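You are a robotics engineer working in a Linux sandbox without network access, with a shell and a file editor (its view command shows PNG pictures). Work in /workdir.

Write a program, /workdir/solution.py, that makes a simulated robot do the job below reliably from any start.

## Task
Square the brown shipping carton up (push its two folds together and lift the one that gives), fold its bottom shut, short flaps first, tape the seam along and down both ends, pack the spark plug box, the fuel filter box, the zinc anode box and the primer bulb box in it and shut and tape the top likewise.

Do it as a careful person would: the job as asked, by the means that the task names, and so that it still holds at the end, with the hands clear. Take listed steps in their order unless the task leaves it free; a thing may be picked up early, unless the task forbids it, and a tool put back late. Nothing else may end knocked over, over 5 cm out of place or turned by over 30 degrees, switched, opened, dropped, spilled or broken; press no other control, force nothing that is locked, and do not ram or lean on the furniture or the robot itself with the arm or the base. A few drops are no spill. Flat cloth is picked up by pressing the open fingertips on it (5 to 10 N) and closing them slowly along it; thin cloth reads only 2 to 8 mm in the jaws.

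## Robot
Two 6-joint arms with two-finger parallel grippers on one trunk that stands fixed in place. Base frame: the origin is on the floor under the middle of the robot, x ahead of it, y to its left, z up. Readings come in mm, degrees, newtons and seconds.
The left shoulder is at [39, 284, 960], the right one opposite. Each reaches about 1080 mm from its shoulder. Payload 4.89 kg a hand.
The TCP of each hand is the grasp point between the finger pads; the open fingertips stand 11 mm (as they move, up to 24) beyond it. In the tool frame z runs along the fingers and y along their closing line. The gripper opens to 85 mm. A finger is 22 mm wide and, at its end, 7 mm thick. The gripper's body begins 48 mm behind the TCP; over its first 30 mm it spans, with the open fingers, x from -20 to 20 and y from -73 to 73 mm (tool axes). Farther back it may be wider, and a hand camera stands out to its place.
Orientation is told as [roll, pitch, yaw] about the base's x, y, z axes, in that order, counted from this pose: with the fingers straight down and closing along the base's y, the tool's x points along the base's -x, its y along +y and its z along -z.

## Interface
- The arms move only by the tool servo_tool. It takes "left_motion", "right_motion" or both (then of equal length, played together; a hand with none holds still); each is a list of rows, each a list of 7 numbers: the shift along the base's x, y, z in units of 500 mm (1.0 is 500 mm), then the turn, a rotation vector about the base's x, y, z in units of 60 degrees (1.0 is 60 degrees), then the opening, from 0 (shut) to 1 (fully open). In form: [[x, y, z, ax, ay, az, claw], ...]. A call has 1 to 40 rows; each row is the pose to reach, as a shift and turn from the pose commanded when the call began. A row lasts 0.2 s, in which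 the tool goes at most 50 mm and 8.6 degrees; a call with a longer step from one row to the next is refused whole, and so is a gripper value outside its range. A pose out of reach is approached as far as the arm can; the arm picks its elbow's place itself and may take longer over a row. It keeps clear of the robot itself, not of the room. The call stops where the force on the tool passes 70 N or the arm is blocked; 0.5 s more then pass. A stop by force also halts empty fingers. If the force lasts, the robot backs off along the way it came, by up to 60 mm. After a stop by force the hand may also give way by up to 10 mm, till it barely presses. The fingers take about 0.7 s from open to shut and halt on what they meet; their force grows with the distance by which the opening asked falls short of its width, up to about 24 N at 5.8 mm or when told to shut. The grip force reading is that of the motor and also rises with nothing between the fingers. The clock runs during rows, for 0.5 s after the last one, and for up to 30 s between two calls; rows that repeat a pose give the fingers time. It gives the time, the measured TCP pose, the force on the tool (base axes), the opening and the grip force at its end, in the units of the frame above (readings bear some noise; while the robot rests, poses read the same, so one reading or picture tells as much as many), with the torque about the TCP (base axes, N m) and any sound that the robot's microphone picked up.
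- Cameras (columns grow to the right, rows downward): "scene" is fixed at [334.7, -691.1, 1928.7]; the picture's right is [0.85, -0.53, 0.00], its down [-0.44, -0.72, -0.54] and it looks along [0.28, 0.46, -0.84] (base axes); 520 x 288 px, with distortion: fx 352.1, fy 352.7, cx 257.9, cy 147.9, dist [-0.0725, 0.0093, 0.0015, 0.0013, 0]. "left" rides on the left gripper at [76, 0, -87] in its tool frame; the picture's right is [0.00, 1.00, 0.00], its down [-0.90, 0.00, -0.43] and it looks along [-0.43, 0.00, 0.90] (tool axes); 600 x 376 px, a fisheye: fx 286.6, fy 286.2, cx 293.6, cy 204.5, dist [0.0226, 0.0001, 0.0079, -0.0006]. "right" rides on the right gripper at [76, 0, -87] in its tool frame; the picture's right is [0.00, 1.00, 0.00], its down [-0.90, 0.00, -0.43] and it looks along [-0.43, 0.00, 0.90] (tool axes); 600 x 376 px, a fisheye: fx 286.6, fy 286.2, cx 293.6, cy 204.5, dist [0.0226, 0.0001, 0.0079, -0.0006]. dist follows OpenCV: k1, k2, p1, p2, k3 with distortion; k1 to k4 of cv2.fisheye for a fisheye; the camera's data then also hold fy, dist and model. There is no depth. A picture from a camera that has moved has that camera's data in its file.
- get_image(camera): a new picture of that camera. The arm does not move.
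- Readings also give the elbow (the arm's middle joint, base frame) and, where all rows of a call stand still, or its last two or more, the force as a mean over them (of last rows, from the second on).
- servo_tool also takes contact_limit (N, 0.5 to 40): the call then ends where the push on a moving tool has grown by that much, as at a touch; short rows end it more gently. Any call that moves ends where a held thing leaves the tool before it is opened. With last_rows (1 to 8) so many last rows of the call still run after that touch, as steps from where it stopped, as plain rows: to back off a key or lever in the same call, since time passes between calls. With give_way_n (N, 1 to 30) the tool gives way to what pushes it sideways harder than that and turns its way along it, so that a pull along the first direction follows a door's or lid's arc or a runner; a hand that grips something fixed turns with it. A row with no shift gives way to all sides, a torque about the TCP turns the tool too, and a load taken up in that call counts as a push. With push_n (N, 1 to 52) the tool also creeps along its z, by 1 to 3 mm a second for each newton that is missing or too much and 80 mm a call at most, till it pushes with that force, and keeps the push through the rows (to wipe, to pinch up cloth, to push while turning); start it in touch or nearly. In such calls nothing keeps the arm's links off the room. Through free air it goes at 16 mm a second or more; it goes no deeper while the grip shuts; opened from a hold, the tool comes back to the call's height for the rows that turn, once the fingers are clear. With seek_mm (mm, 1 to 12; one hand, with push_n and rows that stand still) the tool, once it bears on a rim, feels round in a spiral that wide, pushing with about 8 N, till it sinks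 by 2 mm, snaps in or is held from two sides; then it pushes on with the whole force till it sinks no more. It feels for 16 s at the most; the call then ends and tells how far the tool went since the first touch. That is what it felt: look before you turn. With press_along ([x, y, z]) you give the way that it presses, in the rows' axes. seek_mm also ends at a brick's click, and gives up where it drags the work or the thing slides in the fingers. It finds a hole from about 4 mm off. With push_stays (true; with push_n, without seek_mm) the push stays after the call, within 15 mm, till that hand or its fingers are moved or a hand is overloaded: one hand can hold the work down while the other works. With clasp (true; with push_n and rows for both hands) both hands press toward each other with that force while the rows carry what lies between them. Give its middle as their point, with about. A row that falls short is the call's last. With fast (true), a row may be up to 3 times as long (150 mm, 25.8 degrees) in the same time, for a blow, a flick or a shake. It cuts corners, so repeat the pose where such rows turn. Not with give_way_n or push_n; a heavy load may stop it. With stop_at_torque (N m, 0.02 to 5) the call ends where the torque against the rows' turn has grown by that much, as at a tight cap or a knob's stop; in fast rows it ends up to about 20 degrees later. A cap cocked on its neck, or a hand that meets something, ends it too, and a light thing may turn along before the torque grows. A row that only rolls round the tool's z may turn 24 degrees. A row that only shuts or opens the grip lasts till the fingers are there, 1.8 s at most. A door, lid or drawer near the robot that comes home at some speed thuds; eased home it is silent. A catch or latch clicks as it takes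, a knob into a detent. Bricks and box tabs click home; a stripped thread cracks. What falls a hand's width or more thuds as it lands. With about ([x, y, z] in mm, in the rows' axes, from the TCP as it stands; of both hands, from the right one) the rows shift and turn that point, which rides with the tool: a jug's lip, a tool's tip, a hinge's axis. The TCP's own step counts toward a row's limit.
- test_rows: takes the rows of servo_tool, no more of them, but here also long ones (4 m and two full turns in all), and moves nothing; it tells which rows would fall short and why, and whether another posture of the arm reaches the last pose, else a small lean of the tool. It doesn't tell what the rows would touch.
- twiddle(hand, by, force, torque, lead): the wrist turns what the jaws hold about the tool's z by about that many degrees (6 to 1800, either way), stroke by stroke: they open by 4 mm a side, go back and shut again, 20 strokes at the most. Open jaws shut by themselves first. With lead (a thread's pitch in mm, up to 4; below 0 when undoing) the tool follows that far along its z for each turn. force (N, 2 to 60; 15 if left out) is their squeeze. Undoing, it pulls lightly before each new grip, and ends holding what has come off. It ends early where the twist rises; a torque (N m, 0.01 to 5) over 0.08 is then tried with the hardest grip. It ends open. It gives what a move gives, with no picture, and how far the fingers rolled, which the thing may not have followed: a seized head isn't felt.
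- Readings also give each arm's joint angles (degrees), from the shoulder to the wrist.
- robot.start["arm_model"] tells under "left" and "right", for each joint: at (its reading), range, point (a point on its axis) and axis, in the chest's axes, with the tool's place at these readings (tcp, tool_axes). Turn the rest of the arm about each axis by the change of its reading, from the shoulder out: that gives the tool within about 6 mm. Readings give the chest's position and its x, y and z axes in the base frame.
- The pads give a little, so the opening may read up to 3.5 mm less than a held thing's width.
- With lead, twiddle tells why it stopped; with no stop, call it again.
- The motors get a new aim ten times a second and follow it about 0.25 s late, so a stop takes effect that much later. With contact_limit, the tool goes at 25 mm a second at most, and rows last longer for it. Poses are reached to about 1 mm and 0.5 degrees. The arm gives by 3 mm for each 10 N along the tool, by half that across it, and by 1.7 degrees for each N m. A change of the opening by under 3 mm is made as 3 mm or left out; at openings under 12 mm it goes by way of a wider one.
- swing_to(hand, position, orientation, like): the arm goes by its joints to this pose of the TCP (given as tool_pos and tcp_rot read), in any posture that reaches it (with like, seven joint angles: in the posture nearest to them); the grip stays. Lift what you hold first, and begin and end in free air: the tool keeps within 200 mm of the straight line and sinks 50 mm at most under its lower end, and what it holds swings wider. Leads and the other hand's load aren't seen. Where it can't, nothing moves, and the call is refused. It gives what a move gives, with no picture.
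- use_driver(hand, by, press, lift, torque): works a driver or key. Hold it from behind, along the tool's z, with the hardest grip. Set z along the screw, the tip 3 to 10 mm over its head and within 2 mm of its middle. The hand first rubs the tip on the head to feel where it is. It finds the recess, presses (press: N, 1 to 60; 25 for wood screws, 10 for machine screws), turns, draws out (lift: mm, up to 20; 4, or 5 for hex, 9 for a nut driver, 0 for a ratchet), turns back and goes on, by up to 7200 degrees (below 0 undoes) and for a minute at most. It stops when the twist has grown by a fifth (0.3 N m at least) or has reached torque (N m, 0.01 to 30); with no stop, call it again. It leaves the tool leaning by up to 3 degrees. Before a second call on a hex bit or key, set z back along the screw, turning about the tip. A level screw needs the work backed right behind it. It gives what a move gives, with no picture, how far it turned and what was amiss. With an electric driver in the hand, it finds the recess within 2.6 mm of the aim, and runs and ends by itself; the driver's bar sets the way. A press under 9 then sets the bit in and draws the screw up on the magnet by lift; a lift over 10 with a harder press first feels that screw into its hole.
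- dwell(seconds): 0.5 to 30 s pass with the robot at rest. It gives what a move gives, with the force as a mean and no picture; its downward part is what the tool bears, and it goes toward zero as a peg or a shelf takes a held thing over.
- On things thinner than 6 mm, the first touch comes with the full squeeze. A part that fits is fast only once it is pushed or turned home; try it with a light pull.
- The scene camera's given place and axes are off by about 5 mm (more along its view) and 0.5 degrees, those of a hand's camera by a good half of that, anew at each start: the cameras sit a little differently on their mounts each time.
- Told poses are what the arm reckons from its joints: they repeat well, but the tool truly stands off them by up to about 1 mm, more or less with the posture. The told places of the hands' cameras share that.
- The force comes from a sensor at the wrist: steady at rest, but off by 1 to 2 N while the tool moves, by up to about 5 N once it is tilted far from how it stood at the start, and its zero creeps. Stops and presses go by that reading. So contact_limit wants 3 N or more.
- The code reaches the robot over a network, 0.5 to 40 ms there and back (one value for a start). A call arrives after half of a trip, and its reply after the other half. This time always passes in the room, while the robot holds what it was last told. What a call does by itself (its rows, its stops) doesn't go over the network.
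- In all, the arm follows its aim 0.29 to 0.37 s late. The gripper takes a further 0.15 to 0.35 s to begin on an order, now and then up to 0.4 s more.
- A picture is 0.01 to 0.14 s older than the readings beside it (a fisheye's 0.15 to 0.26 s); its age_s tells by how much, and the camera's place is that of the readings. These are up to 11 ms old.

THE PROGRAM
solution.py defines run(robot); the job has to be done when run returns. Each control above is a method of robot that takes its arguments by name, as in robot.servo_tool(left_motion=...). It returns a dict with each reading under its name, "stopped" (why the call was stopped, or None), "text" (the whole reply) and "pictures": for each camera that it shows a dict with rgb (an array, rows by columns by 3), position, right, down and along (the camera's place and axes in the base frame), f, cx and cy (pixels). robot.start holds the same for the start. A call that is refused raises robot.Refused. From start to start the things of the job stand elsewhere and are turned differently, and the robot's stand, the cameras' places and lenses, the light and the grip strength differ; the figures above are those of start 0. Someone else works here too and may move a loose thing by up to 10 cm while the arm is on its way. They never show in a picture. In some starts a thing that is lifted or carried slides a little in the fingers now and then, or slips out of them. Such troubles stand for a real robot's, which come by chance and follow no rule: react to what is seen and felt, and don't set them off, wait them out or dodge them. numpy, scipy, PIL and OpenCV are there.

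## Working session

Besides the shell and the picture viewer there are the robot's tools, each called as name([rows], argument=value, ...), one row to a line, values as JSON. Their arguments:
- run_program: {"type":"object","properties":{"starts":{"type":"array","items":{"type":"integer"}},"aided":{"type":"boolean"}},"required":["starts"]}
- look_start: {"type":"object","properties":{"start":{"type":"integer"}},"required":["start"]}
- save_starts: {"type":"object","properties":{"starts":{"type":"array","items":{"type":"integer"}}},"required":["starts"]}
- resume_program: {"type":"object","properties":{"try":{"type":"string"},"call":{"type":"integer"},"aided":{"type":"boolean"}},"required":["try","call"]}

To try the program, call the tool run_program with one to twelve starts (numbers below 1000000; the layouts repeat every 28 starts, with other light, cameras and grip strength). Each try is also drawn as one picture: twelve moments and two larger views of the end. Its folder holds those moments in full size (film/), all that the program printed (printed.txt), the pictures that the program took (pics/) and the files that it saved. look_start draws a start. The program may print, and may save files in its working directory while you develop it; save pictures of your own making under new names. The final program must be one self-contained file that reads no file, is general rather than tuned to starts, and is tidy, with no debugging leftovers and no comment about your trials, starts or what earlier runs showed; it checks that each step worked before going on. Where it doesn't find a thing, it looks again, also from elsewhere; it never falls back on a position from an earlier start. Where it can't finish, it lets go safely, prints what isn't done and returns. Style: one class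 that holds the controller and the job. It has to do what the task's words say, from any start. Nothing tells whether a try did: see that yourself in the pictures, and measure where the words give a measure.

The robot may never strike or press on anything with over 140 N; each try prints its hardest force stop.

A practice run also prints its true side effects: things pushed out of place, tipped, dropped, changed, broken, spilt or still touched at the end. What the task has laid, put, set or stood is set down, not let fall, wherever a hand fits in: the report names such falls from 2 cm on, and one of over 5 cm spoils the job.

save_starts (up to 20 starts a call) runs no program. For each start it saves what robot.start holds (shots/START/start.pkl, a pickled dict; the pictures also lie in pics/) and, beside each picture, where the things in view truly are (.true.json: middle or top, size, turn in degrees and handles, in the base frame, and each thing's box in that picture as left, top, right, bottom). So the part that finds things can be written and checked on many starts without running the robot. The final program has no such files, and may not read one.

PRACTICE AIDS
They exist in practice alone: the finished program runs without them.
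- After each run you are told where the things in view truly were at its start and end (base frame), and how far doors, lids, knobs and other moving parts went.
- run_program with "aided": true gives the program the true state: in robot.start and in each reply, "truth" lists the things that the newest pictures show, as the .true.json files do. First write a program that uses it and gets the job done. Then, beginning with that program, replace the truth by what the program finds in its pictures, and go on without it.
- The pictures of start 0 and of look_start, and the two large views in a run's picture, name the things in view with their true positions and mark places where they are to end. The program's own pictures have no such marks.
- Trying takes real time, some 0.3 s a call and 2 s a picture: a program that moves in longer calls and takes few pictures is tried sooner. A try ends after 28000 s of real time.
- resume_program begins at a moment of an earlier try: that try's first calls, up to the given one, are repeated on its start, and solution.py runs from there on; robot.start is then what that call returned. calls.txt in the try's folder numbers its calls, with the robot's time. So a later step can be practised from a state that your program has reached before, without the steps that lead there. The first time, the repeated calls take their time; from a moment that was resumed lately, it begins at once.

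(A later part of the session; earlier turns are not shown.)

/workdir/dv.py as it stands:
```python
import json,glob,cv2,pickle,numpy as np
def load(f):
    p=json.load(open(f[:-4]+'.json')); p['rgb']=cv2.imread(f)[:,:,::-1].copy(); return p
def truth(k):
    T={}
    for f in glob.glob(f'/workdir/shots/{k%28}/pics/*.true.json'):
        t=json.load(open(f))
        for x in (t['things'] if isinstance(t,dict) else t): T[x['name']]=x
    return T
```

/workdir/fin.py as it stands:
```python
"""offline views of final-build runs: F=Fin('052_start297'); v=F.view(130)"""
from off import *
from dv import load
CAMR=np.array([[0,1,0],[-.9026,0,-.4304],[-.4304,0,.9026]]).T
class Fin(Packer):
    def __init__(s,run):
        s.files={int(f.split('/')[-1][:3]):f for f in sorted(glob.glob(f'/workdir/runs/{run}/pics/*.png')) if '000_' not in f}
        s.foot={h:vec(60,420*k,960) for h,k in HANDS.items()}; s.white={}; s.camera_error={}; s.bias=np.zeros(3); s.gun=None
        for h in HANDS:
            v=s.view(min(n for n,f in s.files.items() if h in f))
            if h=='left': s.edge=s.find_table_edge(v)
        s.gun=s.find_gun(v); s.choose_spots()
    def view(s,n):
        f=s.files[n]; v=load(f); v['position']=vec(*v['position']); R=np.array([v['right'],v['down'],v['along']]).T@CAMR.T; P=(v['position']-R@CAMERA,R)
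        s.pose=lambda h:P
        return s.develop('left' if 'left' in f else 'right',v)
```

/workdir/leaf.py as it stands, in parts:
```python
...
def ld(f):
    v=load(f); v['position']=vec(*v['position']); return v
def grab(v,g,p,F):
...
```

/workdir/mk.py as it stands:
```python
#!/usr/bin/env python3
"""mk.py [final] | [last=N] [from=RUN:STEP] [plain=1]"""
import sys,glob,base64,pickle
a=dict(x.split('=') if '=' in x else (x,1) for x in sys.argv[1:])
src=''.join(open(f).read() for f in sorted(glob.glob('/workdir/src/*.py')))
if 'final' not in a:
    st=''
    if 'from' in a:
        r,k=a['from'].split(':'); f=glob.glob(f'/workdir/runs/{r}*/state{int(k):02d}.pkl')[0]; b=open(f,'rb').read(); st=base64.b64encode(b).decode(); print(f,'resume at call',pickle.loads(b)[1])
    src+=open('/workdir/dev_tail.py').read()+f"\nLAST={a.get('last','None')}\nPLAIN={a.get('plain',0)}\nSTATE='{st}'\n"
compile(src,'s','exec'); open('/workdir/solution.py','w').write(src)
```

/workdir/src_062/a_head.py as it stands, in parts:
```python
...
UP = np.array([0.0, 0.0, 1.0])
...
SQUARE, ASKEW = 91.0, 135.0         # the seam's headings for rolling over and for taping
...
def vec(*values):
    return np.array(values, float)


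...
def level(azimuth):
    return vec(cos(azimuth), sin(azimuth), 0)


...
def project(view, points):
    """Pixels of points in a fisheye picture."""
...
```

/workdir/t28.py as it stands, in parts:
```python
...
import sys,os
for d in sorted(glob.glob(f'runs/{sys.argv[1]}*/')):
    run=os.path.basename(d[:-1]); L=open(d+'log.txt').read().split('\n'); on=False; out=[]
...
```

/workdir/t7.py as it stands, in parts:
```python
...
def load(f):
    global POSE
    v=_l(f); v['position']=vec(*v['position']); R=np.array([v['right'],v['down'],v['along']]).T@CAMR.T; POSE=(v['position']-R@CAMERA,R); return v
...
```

View /workdir/runs/062_start441/film.png

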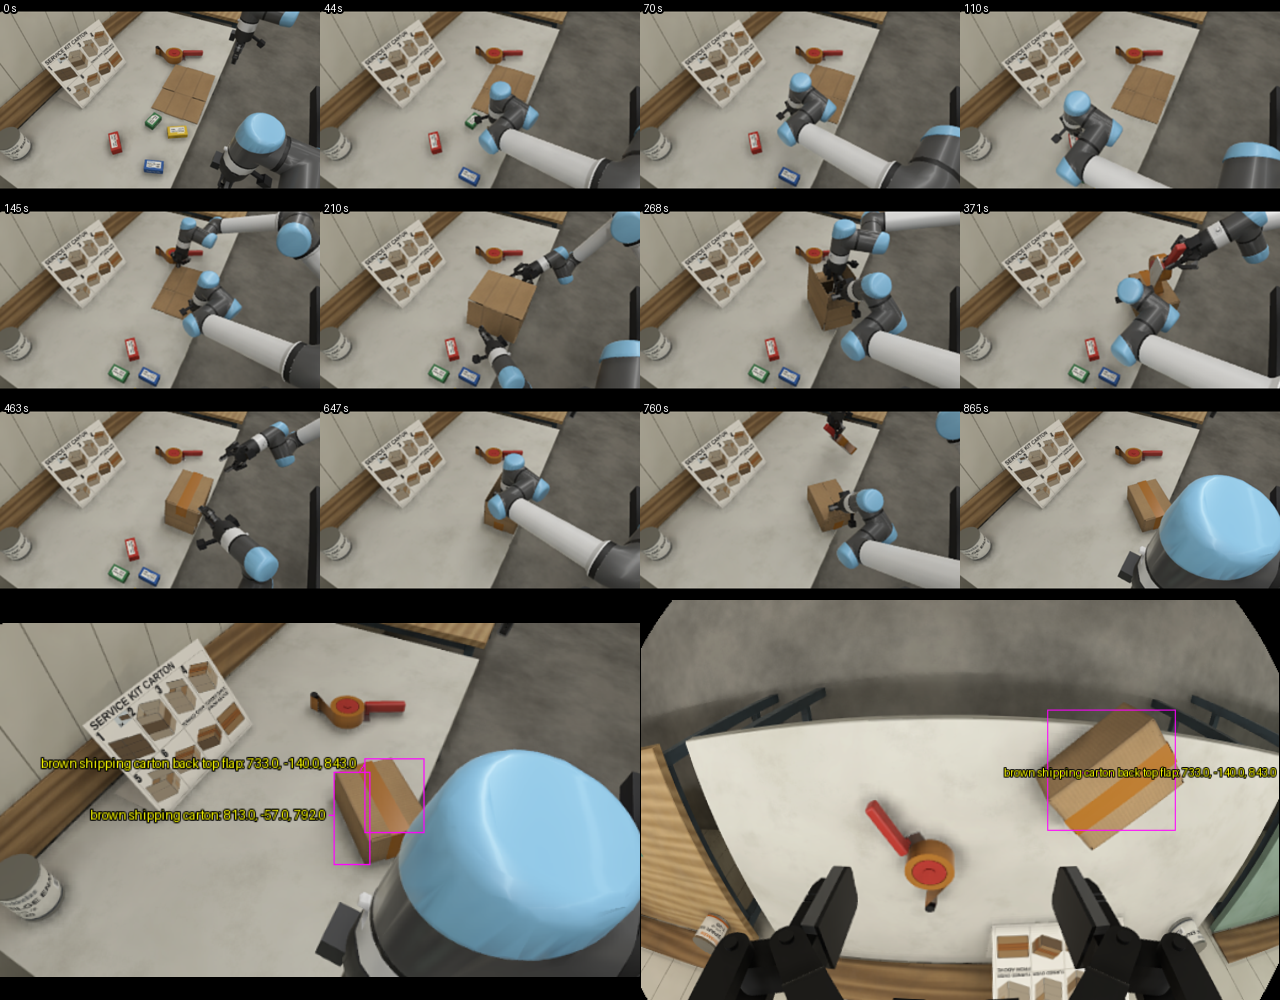

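```bash
cd /workdir && awk 'length>100' src/*.py; ./mk.py final && cp solution.py final_067.py && rm -rf src_062 && cp -r src src_067
```

```text
(no output)
```

run_program(starts=[442,443,444,445,446,447,448,449,451,452,453,454])

```text
start 442: the program ran to its end; ended at 838 s after 346 calls; force stops 0; side effects: none; picture: runs/067_start442/film.png
truly, at the start (base frame, mm): brown shipping carton middle [805.0, -94.0, 742.0], turned -95.0 degrees; spark plug box middle [802.0, 308.0, 754.0], turned 88.0 degrees; brown shipping carton inside top [761.0, -91.0, 818.0], turned -95.0 degrees; fuel filter box middle [708.0, 361.0, 760.0], turned -26.0 degrees; zinc anode box middle [765.0, 120.0, 755.0], turned -111.0 degrees; primer bulb box middle [974.0, 269.0, 761.0], turned -61.0 degrees; brown shipping carton front bottom flap middle [717.0, -87.0, 742.0], turned to 0.0 degrees (shut 90.0, open 0.0); brown shipping carton left bottom flap middle [724.0, -52.0, 748.0], turned to 0.0 degrees (shut 90.0, open 0.0); brown shipping carton back bottom flap middle [705.0, -236.0, 751.0], turned to 0.0 degrees (shut 90.0, open 0.0); brown shipping carton left wall middle [808.0, -59.0, 748.0], turned to 2.0 degrees (shut 90.0, open 0.0); brown shipping carton back wall middle [793.0, -244.0, 751.0], turned to 178.0 degrees (shut 90.0, open 0.0)
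truly, at the end (base frame, mm): brown shipping carton middle [779.0, -61.0, 792.0], turned -45.0 degrees; brown shipping carton back top flap middle [698.0, -143.0, 843.0], turned to 90.0 degrees (shut 90.0, open 0.0); brown shipping carton right top flap middle [776.0, -168.0, 839.0], turned to 89.8 degrees (shut 90.0, open 0.0)
truly, parts that move: brown shipping carton front bottom flap turns from 90 (shut) to 0 (open) degrees: 0 at the start, 0 to 90.3 on the way, 90 at the end; brown shipping carton left bottom flap turns from 90 (shut) to 0 (open) degrees: 0 at the start, 0 to 93 on the way, 89.7 at the end; brown shipping carton back bottom flap turns from 90 (shut) to 0 (open) degrees: 0 at the start, 0 to 90.3 on the way, 90 at the end; brown shipping carton left wall turns from 90 (shut) to 0 (open) degrees: 2 at the start, 2 to 135 on the way, 89 at the end; brown shipping carton back wall turns from 90 (shut) to 0 (open) degrees: 178 at the start, 45 to 178 on the way, 91 at the end; brown shipping carton left top flap turns from 90 (shut) to 0 (open) degrees: 0 at the start, 0 to 91.3 on the way, 89.8 at the end; brown shipping carton front top flap turns from 90 (shut) to 0 (open) degrees: 0 at the start, 0 to 90.3 on the way, 90.1 at the end; brown shipping carton back top flap turns from 90 (shut) to 0 (open) degrees: 0 at the start, -1.8 to 90.3 on the way, 90 at the end
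The carton is packed and taped.

start 443: the program ran to its end; ended at 885 s after 366 calls; force stops 0; side effects: none; picture: runs/067_start443/film.png
truly, at the start (base frame, mm): brown shipping carton middle [746.0, -164.0, 742.0], turned -9.0 degrees; spark plug box middle [674.0, 195.0, 754.0], turned -94.0 degrees; brown shipping carton inside top [739.0, -208.0, 818.0], turned -9.0 degrees; fuel filter box middle [755.0, 340.0, 760.0], turned 177.0 degrees; zinc anode box middle [748.0, 106.0, 755.0], turned -94.0 degrees; primer bulb box middle [891.0, 60.0, 761.0], turned 13.0 degrees; brown shipping carton left bottom flap middle [698.0, -242.0, 748.0], turned to 0.0 degrees (shut 90.0, open 0.0); red tape gun middle [801.0, -428.0, 769.0], turned 36.0 degrees; brown shipping carton front bottom flap middle [732.0, -251.0, 742.0], turned to 0.0 degrees (shut 90.0, open 0.0); brown shipping carton left wall middle [712.0, -158.0, 748.0], turned to 2.0 degrees (shut 90.0, open 0.0); brown shipping carton back bottom flap middle [880.0, -275.0, 751.0], turned to 0.0 degrees (shut 90.0, open 0.0); brown shipping carton left top flap middle [726.0, -74.0, 748.0], turned to 0.0 degrees (shut 90.0, open 0.0); brown shipping carton back wall middle [894.0, -188.0, 751.0], turned to 178.0 degrees (shut 90.0, open 0.0); brown shipping carton front top flap middle [761.0, -76.0, 742.0], turned to 0.0 degrees (shut 90.0, open 0.0)
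truly, at the end (base frame, mm): brown shipping carton middle [778.0, -61.0, 792.0], turned -45.0 degrees; brown shipping carton back top flap middle [697.0, -144.0, 843.0], turned to 90.0 degrees (shut 90.0, open 0.0); brown shipping carton right top flap middle [776.0, -168.0, 839.0], turned to 89.8 degrees (shut 90.0, open 0.0)
truly, parts that move: brown shipping carton left bottom flap turns from 90 (shut) to 0 (open) degrees: 0 at the start, 0 to 93.6 on the way, 89.7 at the end; brown shipping carton front bottom flap turns from 90 (shut) to 0 (open) degrees: 0 at the start, 0 to 90.3 on the way, 90 at the end; brown shipping carton left wall turns from 90 (shut) to 0 (open) degrees: 2 at the start, 2 to 135 on the way, 89.3 at the end; brown shipping carton back bottom flap turns from 90 (shut) to 0 (open) degrees: 0 at the start, -0.2 to 90.3 on the way, 90 at the end; brown shipping carton left top flap turns from 90 (shut) to 0 (open) degrees: 0 at the start, 0 to 90 on the way, 89.8 at the end; brown shipping carton back wall turns from 90 (shut) to 0 (open) degrees: 178 at the start, 45 to 178 on the way, 90.7 at the end; brown shipping carton front top flap turns from 90 (shut) to 0 (open) degrees: 0 at the start, 0 to 90.3 on the way, 90.1 at the end; brown shipping carton back top flap turns from 90 (shut) to 0 (open) degrees: 0 at the start, -1.7 to 90.3 on the way, 90 at the end
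The carton is packed and taped.

start 444: the program ran to its end; ended at 949 s after 397 calls; force stops 0; side effects: none; picture: runs/067_start444/film.png
truly, at the start (base frame, mm): spark plug box middle [786.0, 12.0, 754.0], turned 101.0 degrees; brown shipping carton inside top [884.0, -204.0, 818.0], turned -134.0 degrees; fuel filter box middle [775.0, 220.0, 760.0], turned 108.0 degrees; zinc anode box middle [884.0, 6.0, 755.0], turned 157.0 degrees; primer bulb box middle [822.0, 114.0, 761.0], turned 26.0 degrees; brown shipping carton right bottom flap middle [726.0, -309.0, 744.0], turned to -0.0 degrees (shut 90.0, open 0.0); brown shipping carton back bottom flap middle [747.0, -281.0, 751.0], turned to 0.0 degrees (shut 90.0, open 0.0); brown shipping carton back wall middle [811.0, -343.0, 751.0], turned to 178.0 degrees (shut 90.0, open 0.0); brown shipping carton back top flap middle [875.0, -405.0, 751.0], turned to 0.0 degrees (shut 90.0, open 0.0); red tape gun middle [844.0, -606.0, 769.0], turned 10.0 degrees; brown shipping carton front bottom flap middle [852.0, -173.0, 742.0], turned to 0.0 degrees (shut 90.0, open 0.0); brown shipping carton left bottom flap middle [879.0, -151.0, 748.0], turned to 0.0 degrees (shut 90.0, open 0.0); brown shipping carton left wall middle [940.0, -210.0, 748.0], turned to 2.0 degrees (shut 90.0, open 0.0); brown shipping carton front top flap middle [979.0, -297.0, 742.0], turned to 0.0 degrees (shut 90.0, open 0.0); brown shipping carton left top flap middle [1001.0, -269.0, 748.0], turned to 0.0 degrees (shut 90.0, open 0.0)
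truly, at the end (base frame, mm): brown shipping carton middle [776.0, -59.0, 792.0], turned -45.0 degrees; brown shipping carton back top flap middle [695.0, -141.0, 843.0], turned to 90.0 degrees (shut 90.0, open 0.0); brown shipping carton right top flap middle [774.0, -166.0, 839.0], turned to 89.8 degrees (shut 90.0, open 0.0)
truly, parts that move: brown shipping carton right bottom flap turns from 90 (shut) to 0 (open) degrees: -0 at the start, -0 to 93.8 on the way, 89.7 at the end; brown shipping carton back bottom flap turns from 90 (shut) to 0 (open) degrees: 0 at the start, -0.1 to 90.3 on the way, 90 at the end; brown shipping carton back wall turns from 90 (shut) to 0 (open) degrees: 178 at the start, 45 to 178 on the way, 90.6 at the end; brown shipping carton back top flap turns from 90 (shut) to 0 (open) degrees: 0 at the start, -1.1 to 90.3 on the way, 90 at the end; brown shipping carton front bottom flap turns from 90 (shut) to 0 (open) degrees: 0 at the start, -0.1 to 90.1 on the way, 89.9 at the end; brown shipping carton left bottom flap turns from 90 (shut) to 0 (open) degrees: 0 at the start, 0 to 93.5 on the way, 89.7 at the end; brown shipping carton left wall turns from 90 (shut) to 0 (open) degrees: 2 at the start, 2 to 135 on the way, 89.4 at the end; brown shipping carton front top flap turns from 90 (shut) to 0 (open) degrees: 0 at the start, -0.4 to 90.3 on the way, 90.1 at the end
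The carton is packed and taped.

start 445: the program ran to its end; ended at 974 s after 407 calls; force stops 0; side effects: none; picture: runs/067_start445/film.png
truly, at the start (base frame, mm): brown shipping carton middle [835.0, -171.0, 742.0], turned -90.0 degrees; spark plug box middle [660.0, 153.0, 754.0], turned -46.0 degrees; brown shipping carton inside top [790.0, -171.0, 818.0], turned -90.0 degrees; fuel filter box middle [775.0, 189.0, 760.0], turned -118.0 degrees; zinc anode box middle [912.0, 170.0, 755.0], turned 11.0 degrees; primer bulb box middle [813.0, 44.0, 761.0], turned -135.0 degrees; brown shipping carton back bottom flap middle [746.0, -321.0, 751.0], turned to 0.0 degrees (shut 90.0, open 0.0); brown shipping carton back wall middle [835.0, -321.0, 751.0], turned to 178.0 degrees (shut 90.0, open 0.0); red tape gun middle [788.0, -511.0, 769.0], turned 30.0 degrees; brown shipping carton front bottom flap middle [746.0, -171.0, 742.0], turned to 0.0 degrees (shut 90.0, open 0.0); brown shipping carton left bottom flap middle [750.0, -136.0, 748.0], turned to 0.0 degrees (shut 90.0, open 0.0); brown shipping carton back top flap middle [924.0, -320.0, 751.0], turned to 0.0 degrees (shut 90.0, open 0.0); brown shipping carton left wall middle [835.0, -136.0, 748.0], turned to 2.0 degrees (shut 90.0, open 0.0); brown shipping carton front top flap middle [924.0, -171.0, 742.0], turned to 0.0 degrees (shut 90.0, open 0.0); brown shipping carton left top flap middle [920.0, -135.0, 748.0], turned to 0.0 degrees (shut 90.0, open 0.0)
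truly, at the end (base frame, mm): brown shipping carton middle [778.0, -59.0, 792.0], turned -45.0 degrees; brown shipping carton back top flap middle [697.0, -141.0, 843.0], turned to 90.0 degrees (shut 90.0, open 0.0); brown shipping carton right top flap middle [775.0, -166.0, 839.0], turned to 89.8 degrees (shut 90.0, open 0.0)
truly, parts that move: brown shipping carton back bottom flap turns from 90 (shut) to 0 (open) degrees: 0 at the start, -0.4 to 90.3 on the way, 90 at the end; brown shipping carton back wall turns from 90 (shut) to 0 (open) degrees: 178 at the start, 45 to 178 on the way, 90.8 at the end; brown shipping carton front bottom flap turns from 90 (shut) to 0 (open) degrees: 0 at the start, -0.1 to 90.3 on the way, 90 at the end; brown shipping carton left bottom flap turns from 90 (shut) to 0 (open) degrees: 0 at the start, 0 to 93.7 on the way, 89.7 at the end; brown shipping carton back top flap turns from 90 (shut) to 0 (open) degrees: 0 at the start, -1.4 to 90.3 on the way, 90 at the end; brown shipping carton left wall turns from 90 (shut) to 0 (open) degrees: 2 at the start, 2 to 135 on the way, 89.2 at the end; brown shipping carton front top flap turns from 90 (shut) to 0 (open) degrees: 0 at the start, 0 to 90.3 on the way, 90.1 at the end; brown shipping carton left top flap turns from 90 (shut) to 0 (open) degrees: 0 at the start, 0 to 90.1 on the way, 89.8 at the end
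Trouble while trying to shut and tape the top: stopped in row 27 (right hand): the held thing left the tool; the commanded pose is now the measured one
The carton is packed and taped.

start 446: the program ran to its end; ended at 921 s after 389 calls; force stops 0; side effects: none; picture: runs/067_start446/film.png
truly, at the start (base frame, mm): brown shipping carton middle [692.0, -170.0, 742.0], turned -91.0 degrees; spark plug box middle [671.0, 159.0, 754.0], turned -105.0 degrees; brown shipping carton inside top [648.0, -169.0, 818.0], turned -91.0 degrees; fuel filter box middle [839.0, 160.0, 760.0], turned -105.0 degrees; zinc anode box middle [722.0, 6.0, 755.0], turned 132.0 degrees; primer bulb box middle [963.0, 30.0, 761.0], turned 67.0 degrees; brown shipping carton back bottom flap middle [601.0, -318.0, 751.0], turned to 0.0 degrees (shut 90.0, open 0.0); brown shipping carton back wall middle [690.0, -320.0, 751.0], turned to 178.0 degrees (shut 90.0, open 0.0); brown shipping carton right bottom flap middle [604.0, -354.0, 744.0], turned to -0.0 degrees (shut 90.0, open 0.0); brown shipping carton right wall middle [689.0, -355.0, 744.0], turned to 2.0 degrees (shut 90.0, open 0.0); brown shipping carton back top flap middle [778.0, -322.0, 751.0], turned to 0.0 degrees (shut 90.0, open 0.0); brown shipping carton front bottom flap middle [603.0, -169.0, 742.0], turned to 0.0 degrees (shut 90.0, open 0.0); brown shipping carton left bottom flap middle [608.0, -134.0, 748.0], turned to 0.0 degrees (shut 90.0, open 0.0); brown shipping carton left wall middle [693.0, -135.0, 748.0], turned to 2.0 degrees (shut 90.0, open 0.0); brown shipping carton front top flap middle [781.0, -172.0, 742.0], turned to 0.0 degrees (shut 90.0, open 0.0);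 brown shipping carton left top flap middle [778.0, -137.0, 748.0], turned to 0.0 degrees (shut 90.0, open 0.0)
truly, at the end (base frame, mm): brown shipping carton middle [780.0, -60.0, 792.0], turned -46.0 degrees; brown shipping carton back top flap middle [698.0, -141.0, 843.0], turned to 89.4 degrees (shut 90.0, open 0.0); brown shipping carton right top flap middle [776.0, -166.0, 839.0], turned to 89.7 degrees (shut 90.0, open 0.0)
truly, parts that move: brown shipping carton back bottom flap turns from 90 (shut) to 0 (open) degrees: 0 at the start, -0.2 to 90.3 on the way, 90 at the end; brown shipping carton back wall turns from 90 (shut) to 0 (open) degrees: 178 at the start, 45 to 178 on the way, 90.5 at the end; brown shipping carton right bottom flap turns from 90 (shut) to 0 (open) degrees: -0 at the start, -0.2 to 94.1 on the way, 89.7 at the end; brown shipping carton right wall turns from 90 (shut) to 0 (open) degrees: 2 at the start, 2 to 135 on the way, 89.5 at the end; brown shipping carton back top flap turns from 90 (shut) to 0 (open) degrees: 0 at the start, -1.8 to 89.7 on the way, 89.4 at the end; brown shipping carton front bottom flap turns from 90 (shut) to 0 (open) degrees: 0 at the start, 0 to 90.3 on the way, 90 at the end; brown shipping carton left bottom flap turns from 90 (shut) to 0 (open) degrees: 0 at the start, 0 to 93.7 on the way, 89.7 at the end; brown shipping carton left wall turns from 90 (shut) to 0 (open) degrees: 2 at the start, 2 to 135 on the way, 89.5 at the end
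Trouble while trying to make room for the carton: stopped in row 7 (left hand): the held thing left the tool; the commanded pose is now the measured one
Trouble while trying to pack the spark plug box: stopped in row 14 (left hand): the held thing left the tool; the commanded pose is now the measured one
The carton is packed and taped.

start 447: the program ran to its end; ended at 852 s after 369 calls; force stops 0; side effects: none; picture: runs/067_start447/film.png
truly, at the start (base frame, mm): brown shipping carton middle [769.0, -63.0, 742.0], turned -73.0 degrees; spark plug box middle [697.0, 230.0, 754.0], turned -149.0 degrees; brown shipping carton inside top [726.0, -76.0, 818.0], turned -73.0 degrees; fuel filter box middle [719.0, 121.0, 760.0], turned 162.0 degrees; zinc anode box middle [997.0, 259.0, 755.0], turned 134.0 degrees; primer bulb box middle [841.0, 196.0, 761.0], turned 23.0 degrees; brown shipping carton left bottom flap middle [677.0, -54.0, 748.0], turned to 0.0 degrees (shut 90.0, open 0.0); brown shipping carton front bottom flap middle [684.0, -89.0, 742.0], turned to 0.0 degrees (shut 90.0, open 0.0); brown shipping carton back bottom flap middle [727.0, -232.0, 751.0], turned to 0.0 degrees (shut 90.0, open 0.0); brown shipping carton right bottom flap middle [741.0, -265.0, 744.0], turned to -0.0 degrees (shut 90.0, open 0.0); brown shipping carton left wall middle [759.0, -29.0, 748.0], turned to 2.0 degrees (shut 90.0, open 0.0); brown shipping carton back wall middle [812.0, -206.0, 751.0], turned to 178.0 degrees (shut 90.0, open 0.0); brown shipping carton right wall middle [822.0, -240.0, 744.0], turned to 2.0 degrees (shut 90.0, open 0.0)
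truly, at the end (base frame, mm): brown shipping carton middle [778.0, -58.0, 792.0], turned -45.0 degrees; brown shipping carton back top flap middle [697.0, -141.0, 843.0], turned to 90.0 degrees (shut 90.0, open 0.0); brown shipping carton right top flap middle [775.0, -166.0, 839.0], turned to 89.8 degrees (shut 90.0, open 0.0)
truly, parts that move: brown shipping carton left bottom flap turns from 90 (shut) to 0 (open) degrees: 0 at the start, 0 to 93.1 on the way, 89.7 at the end; brown shipping carton front bottom flap turns from 90 (shut) to 0 (open) degrees: 0 at the start, 0 to 90.2 on the way, 90 at the end; brown shipping carton back bottom flap turns from 90 (shut) to 0 (open) degrees: 0 at the start, -0.1 to 90.3 on the way, 90 at the end; brown shipping carton right bottom flap turns from 90 (shut) to 0 (open) degrees: -0 at the start, -0.2 to 93.9 on the way, 89.7 at the end; brown shipping carton left wall turns from 90 (shut) to 0 (open) degrees: 2 at the start, 2 to 135 on the way, 89.1 at the end; brown shipping carton back wall turns from 90 (shut) to 0 (open) degrees: 178 at the start, 45 to 178 on the way, 90.9 at the end; brown shipping carton right wall turns from 90 (shut) to 0 (open) degrees: 2 at the start, 2 to 135 on the way, 89.1 at the end; brown shipping carton left top flap turns from 90 (shut) to 0 (open) degrees: 0 at the start, 0 to 90 on the way, 89.8 at the end
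The carton is packed and taped.

start 448: the program ran to its end; ended at 923 s after 383 calls; force stops 0; side effects: none; picture: runs/067_start448/film.png
truly, at the start (base frame, mm): brown shipping carton middle [753.0, -225.0, 742.0], turned -95.0 degrees; spark plug box middle [715.0, 136.0, 754.0], turned -68.0 degrees; brown shipping carton inside top [709.0, -221.0, 818.0], turned -95.0 degrees; fuel filter box middle [819.0, 188.0, 760.0], turned -132.0 degrees; zinc anode box middle [762.0, -1.0, 755.0], turned -135.0 degrees; primer bulb box middle [901.0, 9.0, 761.0], turned -19.0 degrees; brown shipping carton back bottom flap middle [651.0, -366.0, 751.0], turned to 0.0 degrees (shut 90.0, open 0.0); brown shipping carton back wall middle [740.0, -374.0, 751.0], turned to 178.0 degrees (shut 90.0, open 0.0); brown shipping carton front bottom flap middle [665.0, -217.0, 742.0], turned to 0.0 degrees (shut 90.0, open 0.0); brown shipping carton back top flap middle [828.0, -382.0, 751.0], turned to 0.0 degrees (shut 90.0, open 0.0); brown shipping carton left bottom flap middle [672.0, -182.0, 748.0], turned to 0.0 degrees (shut 90.0, open 0.0); brown shipping carton left wall middle [756.0, -190.0, 748.0], turned to 2.0 degrees (shut 90.0, open 0.0); brown shipping carton front top flap middle [842.0, -233.0, 742.0], turned to 0.0 degrees (shut 90.0, open 0.0); brown shipping carton left top flap middle [841.0, -197.0, 748.0], turned to 0.0 degrees (shut 90.0, open 0.0); red tape gun middle [852.0, -609.0, 769.0], turned 11.0 degrees
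truly, at the end (base frame, mm): brown shipping carton middle [777.0, -60.0, 792.0], turned -45.0 degrees; brown shipping carton back top flap middle [696.0, -142.0, 843.0], turned to 90.0 degrees (shut 90.0, open 0.0); brown shipping carton right top flap middle [775.0, -167.0, 839.0], turned to 89.8 degrees (shut 90.0, open 0.0)
truly, parts that move: brown shipping carton back bottom flap turns from 90 (shut) to 0 (open) degrees: 0 at the start, -0.2 to 90.3 on the way, 90 at the end; brown shipping carton back wall turns from 90 (shut) to 0 (open) degrees: 178 at the start, 45 to 178 on the way, 90.3 at the end; brown shipping carton front bottom flap turns from 90 (shut) to 0 (open) degrees: 0 at the start, 0 to 90.3 on the way, 90 at the end; brown shipping carton back top flap turns from 90 (shut) to 0 (open) degrees: 0 at the start, -1.4 to 90.3 on the way, 90 at the end; brown shipping carton left bottom flap turns from 90 (shut) to 0 (open) degrees: 0 at the start, 0 to 93 on the way, 89.7 at the end; brown shipping carton left wall turns from 90 (shut) to 0 (open) degrees: 2 at the start, 2 to 135 on the way, 89.7 at the end; brown shipping carton front top flap turns from 90 (shut) to 0 (open) degrees: 0 at the start, 0 to 90.3 on the way, 90.1 at the end; brown shipping carton left top flap turns from 90 (shut) to 0 (open) degrees: 0 at the start, 0 to 90 on the way, 89.8 at the end
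Trouble while trying to pack the spark plug box: stopped in row 6 (left hand): the held thing left the tool; the commanded pose is now the measured one
The carton is packed and taped.

start 449: the program ran to its end; ended at 896 s after 383 calls; force stops 0; side effects: none; picture: runs/067_start449/film.png
truly, at the start (base frame, mm): brown shipping carton middle [784.0, -94.0, 742.0], turned -67.0 degrees; spark plug box middle [656.0, 81.0, 754.0], turned -169.0 degrees; brown shipping carton inside top [743.0, -111.0, 818.0], turned -67.0 degrees; fuel filter box middle [654.0, 192.0, 760.0], turned 12.0 degrees; zinc anode box middle [763.0, 149.0, 755.0], turned -86.0 degrees; primer bulb box middle [893.0, 122.0, 761.0], turned -168.0 degrees; brown shipping carton left bottom flap middle [692.0, -95.0, 748.0], turned to 0.0 degrees (shut 90.0, open 0.0); brown shipping carton front bottom flap middle [702.0, -128.0, 742.0], turned to 0.0 degrees (shut 90.0, open 0.0); brown shipping carton back bottom flap middle [760.0, -266.0, 751.0], turned to 0.0 degrees (shut 90.0, open 0.0); brown shipping carton right bottom flap middle [778.0, -297.0, 744.0], turned to -0.0 degrees (shut 90.0, open 0.0); brown shipping carton left wall middle [770.0, -61.0, 748.0], turned to 2.0 degrees (shut 90.0, open 0.0); brown shipping carton back wall middle [842.0, -232.0, 751.0], turned to 178.0 degrees (shut 90.0, open 0.0)
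truly, at the end (base frame, mm): brown shipping carton middle [780.0, -61.0, 792.0], turned -46.0 degrees; brown shipping carton back top flap middle [699.0, -143.0, 843.0], turned to 90.0 degrees (shut 90.0, open 0.0); brown shipping carton right top flap middle [777.0, -169.0, 839.0], turned to 89.8 degrees (shut 90.0, open 0.0)
truly, parts that move: brown shipping carton left bottom flap turns from 90 (shut) to 0 (open) degrees: 0 at the start, 0 to 93 on the way, 89.7 at the end; brown shipping carton front bottom flap turns from 90 (shut) to 0 (open) degrees: 0 at the start, 0 to 90.3 on the way, 90 at the end; brown shipping carton back bottom flap turns from 90 (shut) to 0 (open) degrees: 0 at the start, -0.5 to 90.3 on the way, 90 at the end; brown shipping carton right bottom flap turns from 90 (shut) to 0 (open) degrees: -0 at the start, -0.1 to 93.2 on the way, 89.7 at the end; brown shipping carton left wall turns from 90 (shut) to 0 (open) degrees: 2 at the start, 2 to 135 on the way, 89 at the end; brown shipping carton back wall turns from 90 (shut) to 0 (open) degrees: 178 at the start, 45 to 178 on the way, 91 at the end; brown shipping carton left top flap turns from 90 (shut) to 0 (open) degrees: 0 at the start, 0 to 90.6 on the way, 89.8 at the end; brown shipping carton front top flap turns from 90 (shut) to 0 (open) degrees: 0 at the start, -0.2 to 90.3 on the way, 90.1 at the end
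The carton is packed and taped.

start 451: the program ran to its end; ended at 838 s after 349 calls; force stops 0; side effects: none; picture: runs/067_start451/film.png
truly, at the start (base frame, mm): brown shipping carton middle [850.0, -232.0, 742.0], turned -110.0 degrees; spark plug box middle [802.0, 250.0, 754.0], turned 41.0 degrees; brown shipping carton inside top [808.0, -217.0, 818.0], turned -110.0 degrees; fuel filter box middle [865.0, 143.0, 760.0], turned -90.0 degrees; zinc anode box middle [754.0, 2.0, 755.0], turned -111.0 degrees; primer bulb box middle [992.0, -19.0, 761.0], turned 0.0 degrees; brown shipping carton back bottom flap middle [714.0, -342.0, 751.0], turned to 0.0 degrees (shut 90.0, open 0.0); brown shipping carton right bottom flap middle [705.0, -376.0, 744.0], turned to -0.0 degrees (shut 90.0, open 0.0); brown shipping carton front bottom flap middle [767.0, -201.0, 742.0], turned to 0.0 degrees (shut 90.0, open 0.0); brown shipping carton back wall middle [797.0, -373.0, 751.0], turned to 178.0 degrees (shut 90.0, open 0.0); brown shipping carton left bottom flap middle [783.0, -170.0, 748.0], turned to 0.0 degrees (shut 90.0, open 0.0); brown shipping carton left wall middle [862.0, -200.0, 748.0], turned to 2.0 degrees (shut 90.0, open 0.0)
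truly, at the end (base frame, mm): brown shipping carton middle [777.0, -57.0, 792.0], turned -45.0 degrees; brown shipping carton back top flap middle [696.0, -139.0, 843.0], turned to 89.7 degrees (shut 90.0, open 0.0); brown shipping carton right top flap middle [775.0, -164.0, 839.0], turned to 89.7 degrees (shut 90.0, open 0.0)
truly, parts that move: brown shipping carton back bottom flap turns from 90 (shut) to 0 (open) degrees: 0 at the start, -0.3 to 90.3 on the way, 90 at the end; brown shipping carton right bottom flap turns from 90 (shut) to 0 (open) degrees: -0 at the start, -0 to 93.2 on the way, 89.7 at the end; brown shipping carton front bottom flap turns from 90 (shut) to 0 (open) degrees: 0 at the start, -0.1 to 90.1 on the way, 90 at the end; brown shipping carton back wall turns from 90 (shut) to 0 (open) degrees: 178 at the start, 45 to 178 on the way, 90.4 at the end; brown shipping carton left bottom flap turns from 90 (shut) to 0 (open) degrees: 0 at the start, 0 to 92.8 on the way, 89.7 at the end; brown shipping carton left wall turns from 90 (shut) to 0 (open) degrees: 2 at the start, 2 to 135 on the way, 89.6 at the end; brown shipping carton left top flap turns from 90 (shut) to 0 (open) degrees: 0 at the start, 0 to 90 on the way, 89.7 at the end; brown shipping carton front top flap turns from 90 (shut) to 0 (open) degrees: 0 at the start, -0.1 to 90.3 on the way, 90 at the end
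The carton is packed and taped.

start 452: the program ran to its end; ended at 884 s after 378 calls; force stops 0; side effects: none; picture: runs/067_start452/film.png
truly, at the start (base frame, mm): spark plug box middle [681.0, 80.0, 754.0], turned -11.0 degrees; brown shipping carton inside top [856.0, -269.0, 818.0], turned -129.0 degrees; fuel filter box middle [839.0, 106.0, 760.0], turned -75.0 degrees; zinc anode box middle [753.0, -25.0, 755.0], turned 159.0 degrees; primer bulb box middle [925.0, -24.0, 761.0], turned 5.0 degrees; brown shipping carton right bottom flap middle [708.0, -387.0, 744.0], turned to -0.0 degrees (shut 90.0, open 0.0); brown shipping carton back bottom flap middle [727.0, -358.0, 751.0], turned to 0.0 degrees (shut 90.0, open 0.0); brown shipping carton back wall middle [796.0, -413.0, 751.0], turned to 178.0 degrees (shut 90.0, open 0.0); brown shipping carton back top flap middle [865.0, -469.0, 751.0], turned to 0.0 degrees (shut 90.0, open 0.0); brown shipping carton front bottom flap middle [821.0, -241.0, 742.0], turned to 0.0 degrees (shut 90.0, open 0.0); brown shipping carton left bottom flap middle [846.0, -216.0, 748.0], turned to 0.0 degrees (shut 90.0, open 0.0); red tape gun middle [837.0, -650.0, 769.0], turned 9.0 degrees; brown shipping carton left wall middle [912.0, -269.0, 748.0], turned to 2.0 degrees (shut 90.0, open 0.0); brown shipping carton front top flap middle [960.0, -352.0, 742.0], turned to 0.0 degrees (shut 90.0, open 0.0); brown shipping carton left top flap middle [979.0, -323.0, 748.0], turned to 0.0 degrees (shut 90.0, open 0.0)
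truly, at the end (base frame, mm): brown shipping carton middle [778.0, -58.0, 792.0], turned -46.0 degrees; brown shipping carton back top flap middle [697.0, -140.0, 843.0], turned to 89.8 degrees (shut 90.0, open 0.0); brown shipping carton right top flap middle [776.0, -165.0, 839.0], turned to 89.7 degrees (shut 90.0, open 0.0)
truly, parts that move: brown shipping carton right bottom flap turns from 90 (shut) to 0 (open) degrees: -0 at the start, -0 to 93.7 on the way, 89.7 at the end; brown shipping carton back bottom flap turns from 90 (shut) to 0 (open) degrees: 0 at the start, -0.4 to 90.3 on the way, 90 at the end; brown shipping carton back wall turns from 90 (shut) to 0 (open) degrees: 178 at the start, 45 to 178 on the way, 90.8 at the end; brown shipping carton back top flap turns from 90 (shut) to 0 (open) degrees: 0 at the start, -1.4 to 90.1 on the way, 89.8 at the end; brown shipping carton front bottom flap turns from 90 (shut) to 0 (open) degrees: 0 at the start, -0.1 to 90.1 on the way, 90 at the end; brown shipping carton left bottom flap turns from 90 (shut) to 0 (open) degrees: 0 at the start, 0 to 93.3 on the way, 89.7 at the end; brown shipping carton left wall turns from 90 (shut) to 0 (open) degrees: 2 at the start, 2 to 135 on the way, 89.2 at the end; brown shipping carton front top flap turns from 90 (shut) to 0 (open) degrees: 0 at the start, 0 to 90.3 on the way, 90 at the end
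The carton is packed and taped.

start 453: the program ran to its end; ended at 874 s after 360 calls; force stops 0; side effects: none; picture: runs/067_start453/film.png
truly, at the start (base frame, mm): brown shipping carton middle [696.0, -277.0, 742.0], turned -84.0 degrees; spark plug box middle [660.0, -69.0, 754.0], turned -69.0 degrees; brown shipping carton inside top [651.0, -282.0, 818.0], turned -84.0 degrees; fuel filter box middle [757.0, 162.0, 760.0], turned 151.0 degrees; zinc anode box middle [759.0, -4.0, 755.0], turned 25.0 degrees; primer bulb box middle [887.0, 115.0, 761.0], turned 133.0 degrees; brown shipping carton back bottom flap middle [623.0, -436.0, 751.0], turned to 0.0 degrees (shut 90.0, open 0.0); brown shipping carton front bottom flap middle [607.0, -287.0, 742.0], turned to 0.0 degrees (shut 90.0, open 0.0); brown shipping carton left bottom flap middle [608.0, -251.0, 748.0], turned to 0.0 degrees (shut 90.0, open 0.0); brown shipping carton back wall middle [712.0, -426.0, 751.0], turned to 178.0 degrees (shut 90.0, open 0.0); brown shipping carton left wall middle [692.0, -242.0, 748.0], turned to 2.0 degrees (shut 90.0, open 0.0); brown shipping carton back top flap middle [800.0, -417.0, 751.0], turned to 0.0 degrees (shut 90.0, open 0.0); brown shipping carton front top flap middle [784.0, -268.0, 742.0], turned to 0.0 degrees (shut 90.0, open 0.0); brown shipping carton left top flap middle [776.0, -233.0, 748.0], turned to 0.0 degrees (shut 90.0, open 0.0)
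truly, at the end (base frame, mm): brown shipping carton middle [779.0, -62.0, 792.0], turned -45.0 degrees; brown shipping carton back top flap middle [698.0, -144.0, 843.0], turned to 89.7 degrees (shut 90.0, open 0.0); brown shipping carton right top flap middle [778.0, -168.0, 839.0], turned to 89.7 degrees (shut 90.0, open 0.0)
truly, parts that move: brown shipping carton back bottom flap turns from 90 (shut) to 0 (open) degrees: 0 at the start, 0 to 90.3 on the way, 90 at the end; brown shipping carton front bottom flap turns from 90 (shut) to 0 (open) degrees: 0 at the start, 0 to 90.1 on the way, 90 at the end; brown shipping carton left bottom flap turns from 90 (shut) to 0 (open) degrees: 0 at the start, 0 to 93.3 on the way, 89.7 at the end; brown shipping carton back wall turns from 90 (shut) to 0 (open) degrees: 178 at the start, 45 to 178 on the way, 90.1 at the end; brown shipping carton left wall turns from 90 (shut) to 0 (open) degrees: 2 at the start, 2 to 135 on the way, 89.9 at the end; brown shipping carton back top flap turns from 90 (shut) to 0 (open) degrees: 0 at the start, -1.2 to 90 on the way, 89.7 at the end; brown shipping carton front top flap turns from 90 (shut) to 0 (open) degrees: 0 at the start, 0 to 90.3 on the way, 89.9 at the end; brown shipping carton left top flap turns from 90 (shut) to 0 (open) degrees: 0 at the start, 0 to 90.7 on the way, 89.7 at the end
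The carton is packed and taped.

start 454: the program ran to its end; ended at 938 s after 396 calls; force stops 0; side effects: none; picture: runs/067_start454/film.png
truly, at the start (base frame, mm): brown shipping carton middle [828.0, -211.0, 742.0], turned -93.0 degrees; spark plug box middle [729.0, -10.0, 754.0], turned 92.0 degrees; brown shipping carton inside top [784.0, -209.0, 818.0], turned -93.0 degrees; fuel filter box middle [957.0, 154.0, 760.0], turned -145.0 degrees; zinc anode box middle [850.0, 15.0, 755.0], turned -95.0 degrees; primer bulb box middle [984.0, -2.0, 761.0], turned -79.0 degrees; brown shipping carton back bottom flap middle [732.0, -357.0, 751.0], turned to 0.0 degrees (shut 90.0, open 0.0); brown shipping carton front bottom flap middle [740.0, -207.0, 742.0], turned to 0.0 degrees (shut 90.0, open 0.0); brown shipping carton right bottom flap middle [735.0, -392.0, 744.0], turned to -0.0 degrees (shut 90.0, open 0.0); brown shipping carton left bottom flap middle [745.0, -172.0, 748.0], turned to 0.0 degrees (shut 90.0, open 0.0); brown shipping carton back wall middle [821.0, -361.0, 751.0], turned to 178.0 degrees (shut 90.0, open 0.0); brown shipping carton left wall middle [830.0, -176.0, 748.0], turned to 2.0 degrees (shut 90.0, open 0.0); brown shipping carton back top flap middle [910.0, -365.0, 751.0], turned to 0.0 degrees (shut 90.0, open 0.0)
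truly, at the end (base frame, mm): brown shipping carton middle [813.0, -60.0, 792.0], turned -46.0 degrees; brown shipping carton back top flap middle [733.0, -142.0, 843.0], turned to 89.7 degrees (shut 90.0, open 0.0)
truly, parts that move: brown shipping carton back bottom flap turns from 90 (shut) to 0 (open) degrees: 0 at the start, -0.3 to 90.3 on the way, 90 at the end; brown shipping carton front bottom flap turns from 90 (shut) to 0 (open) degrees: 0 at the start, -0.1 to 90.2 on the way, 90 at the end; brown shipping carton right bottom flap turns from 90 (shut) to 0 (open) degrees: -0 at the start, -0 to 93.3 on the way, 89.7 at the end; brown shipping carton left bottom flap turns from 90 (shut) to 0 (open) degrees: 0 at the start, 0 to 93.1 on the way, 89.7 at the end; brown shipping carton back wall turns from 90 (shut) to 0 (open) degrees: 178 at the start, 45 to 178 on the way, 91.3 at the end; brown shipping carton left wall turns from 90 (shut) to 0 (open) degrees: 2 at the start, 2 to 135 on the way, 88.7 at the end; brown shipping carton back top flap turns from 90 (shut) to 0 (open) degrees: 0 at the start, -1.7 to 90.1 on the way, 89.7 at the end; brown shipping carton left top flap turns from 90 (shut) to 0 (open) degrees: 0 at the start, 0 to 91.3 on the way, 89.7 at the end
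The carton is packed and taped.
```

```bash
cd /workdir && cat > chk.py <<'E'
"""montage of a final batch: bottom tape (2 ends), packed, top tape (2 ends): chk.py RUN"""
from fin import *
import sys,json
rows=[]
for d in sorted(glob.glob(f'runs/{sys.argv[1]}*/')):
    F=Fin(d[5:-1]); ns=sorted(F.files); P={n:vec(*json.load(open(F.files[n][:-3]+'json'))['position']) for n in ns}
    c=F.spots[ASKEW]+52*UP; e=level(ASKEW)
    pairs=[(a,b) for a,b in zip(ns,ns[1:]) if b==a+1 and 'left' in F.files[a] and np.linalg.norm((P[a]-c-220*e)[:2])<40 and np.linalg.norm((P[b]-c+220*e)[:2])<40]
    bot=[p for p in pairs if P[p[0]][2]>1090][-1:]; top=[p for p in pairs if P[p[0]][2]<1090][-1:]
    pk=[n for n in ns if 'right' in F.files[n] and np.linalg.norm(P[n][:2]-F.spots[SQUARE][:2]-(-170,0))<25][-1:]
    def crop(n,pt,w):
        if n is None: return np.zeros((128,128,3),np.uint8)
        v=load(F.files[n]); v['position']=vec(*v['position']); q=project(v,pt)
        return cv2.resize(cv2.getRectSubPix(np.ascontiguousarray(v['rgb'][...,::-1]),(w,w),(float(q[0]),float(q[1]))),(128,128),interpolation=cv2.INTER_AREA)
    b=bot[0] if bot else (None,None); t=top[0] if top else (None,None)
    r=np.hstack([crop(b[0],c+90*UP+50*e,250),crop(b[1],c+90*UP-50*e,250),crop(pk[0] if pk else None,F.spots[SQUARE]+90*UP,230),crop(t[0],c+20*UP+50*e,250),crop(t[1],c+20*UP-50*e,250)])
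    cv2.putText(r,d[-4:-1],(2,12),0,.45,(255,0,0),1); rows.append(r)
rows+=[rows[0]*0]*(len(rows)%2); h=len(rows)//2
cv2.imwrite('o.png',np.hstack([np.vstack(rows[:h]),np.vstack(rows[h:])]))
E
python3 chk.py 067; python3 leaf.py 067 2>/dev/null | cut -c1-80
```

```text
22 067_start442 [1146. -155.  -83.] 0.99 moved [0. 0. 0.] 0.99
23 067_start443 [1205. -180.  -92.] 0.96 moved [ 1. -1. -0.] 0.98
24 067_start444 [1205. -273.  -91.] 0.99 moved [-2.  0.  0.] 0.99
25 067_start445 [1128. -317.  -95.] 0.98 moved [-3.  0.  0.] 0.98
26 067_start446 [1185. -174.  -99.] 0.99 moved [-1. -1.  0.] 0.99
27 067_start447 [1201.  -14.  -81.] 0.97 moved [-2. -1. -0.] 0.99
0 067_start448 [1142. -142. -103.] 0.95 moved [-0. -2.  0.] 0.97
1 067_start449 [1216. -120.  -81.] 0.98 moved [-2. -0.  0.] 0.99
3 067_start451 [1236. -171.  -74.] 0.97 moved [-1.  1. -0.] 0.99
4 067_start452 [1225. -267.  -98.] 0.98 moved [-1.  1.  0.] 0.99
5 067_start453 [1098. -270.  -84.] 0.99 moved [ 1. -1.  0.] 0.99
6 067_start454 [1261. -271.  -90.] 0.99 moved [ 2. -1.  0.] 0.99
```

View /workdir/o.png

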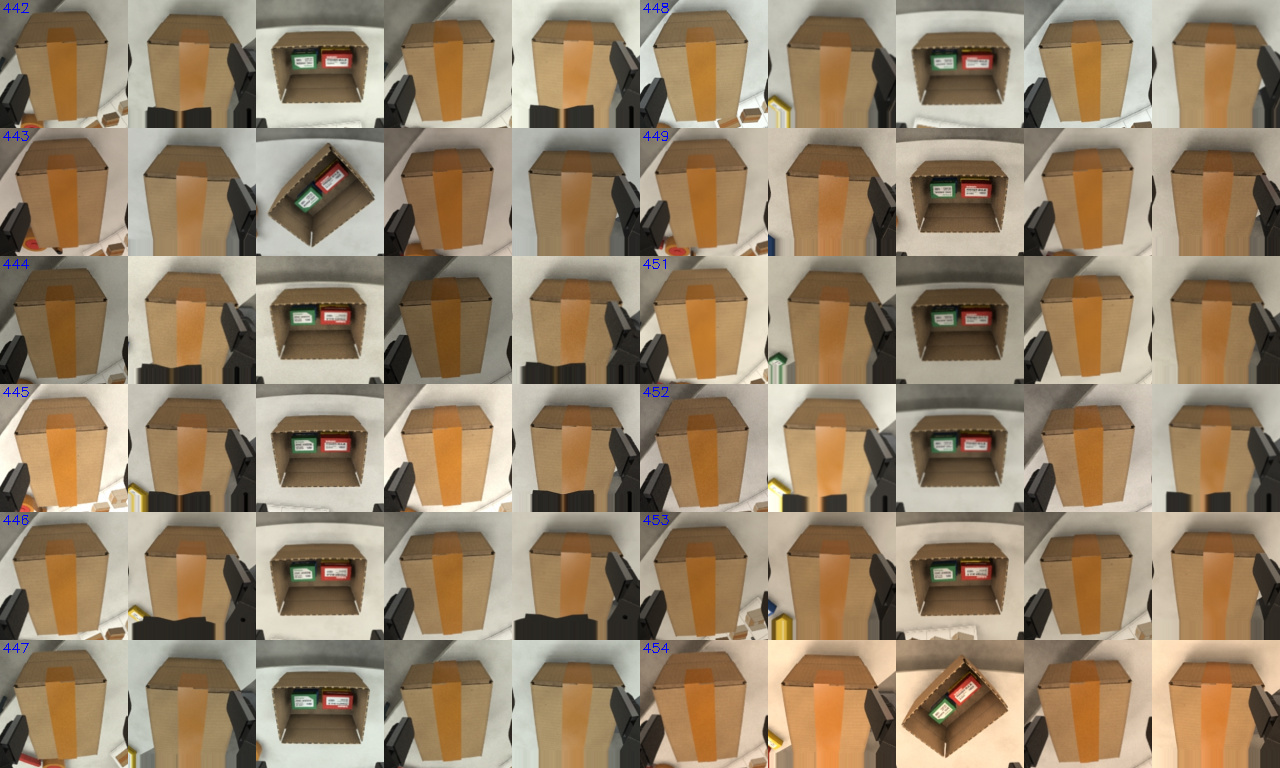

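```bash
cd /workdir; cmp solution.py final_067.py && echo same
```

```text
same
```

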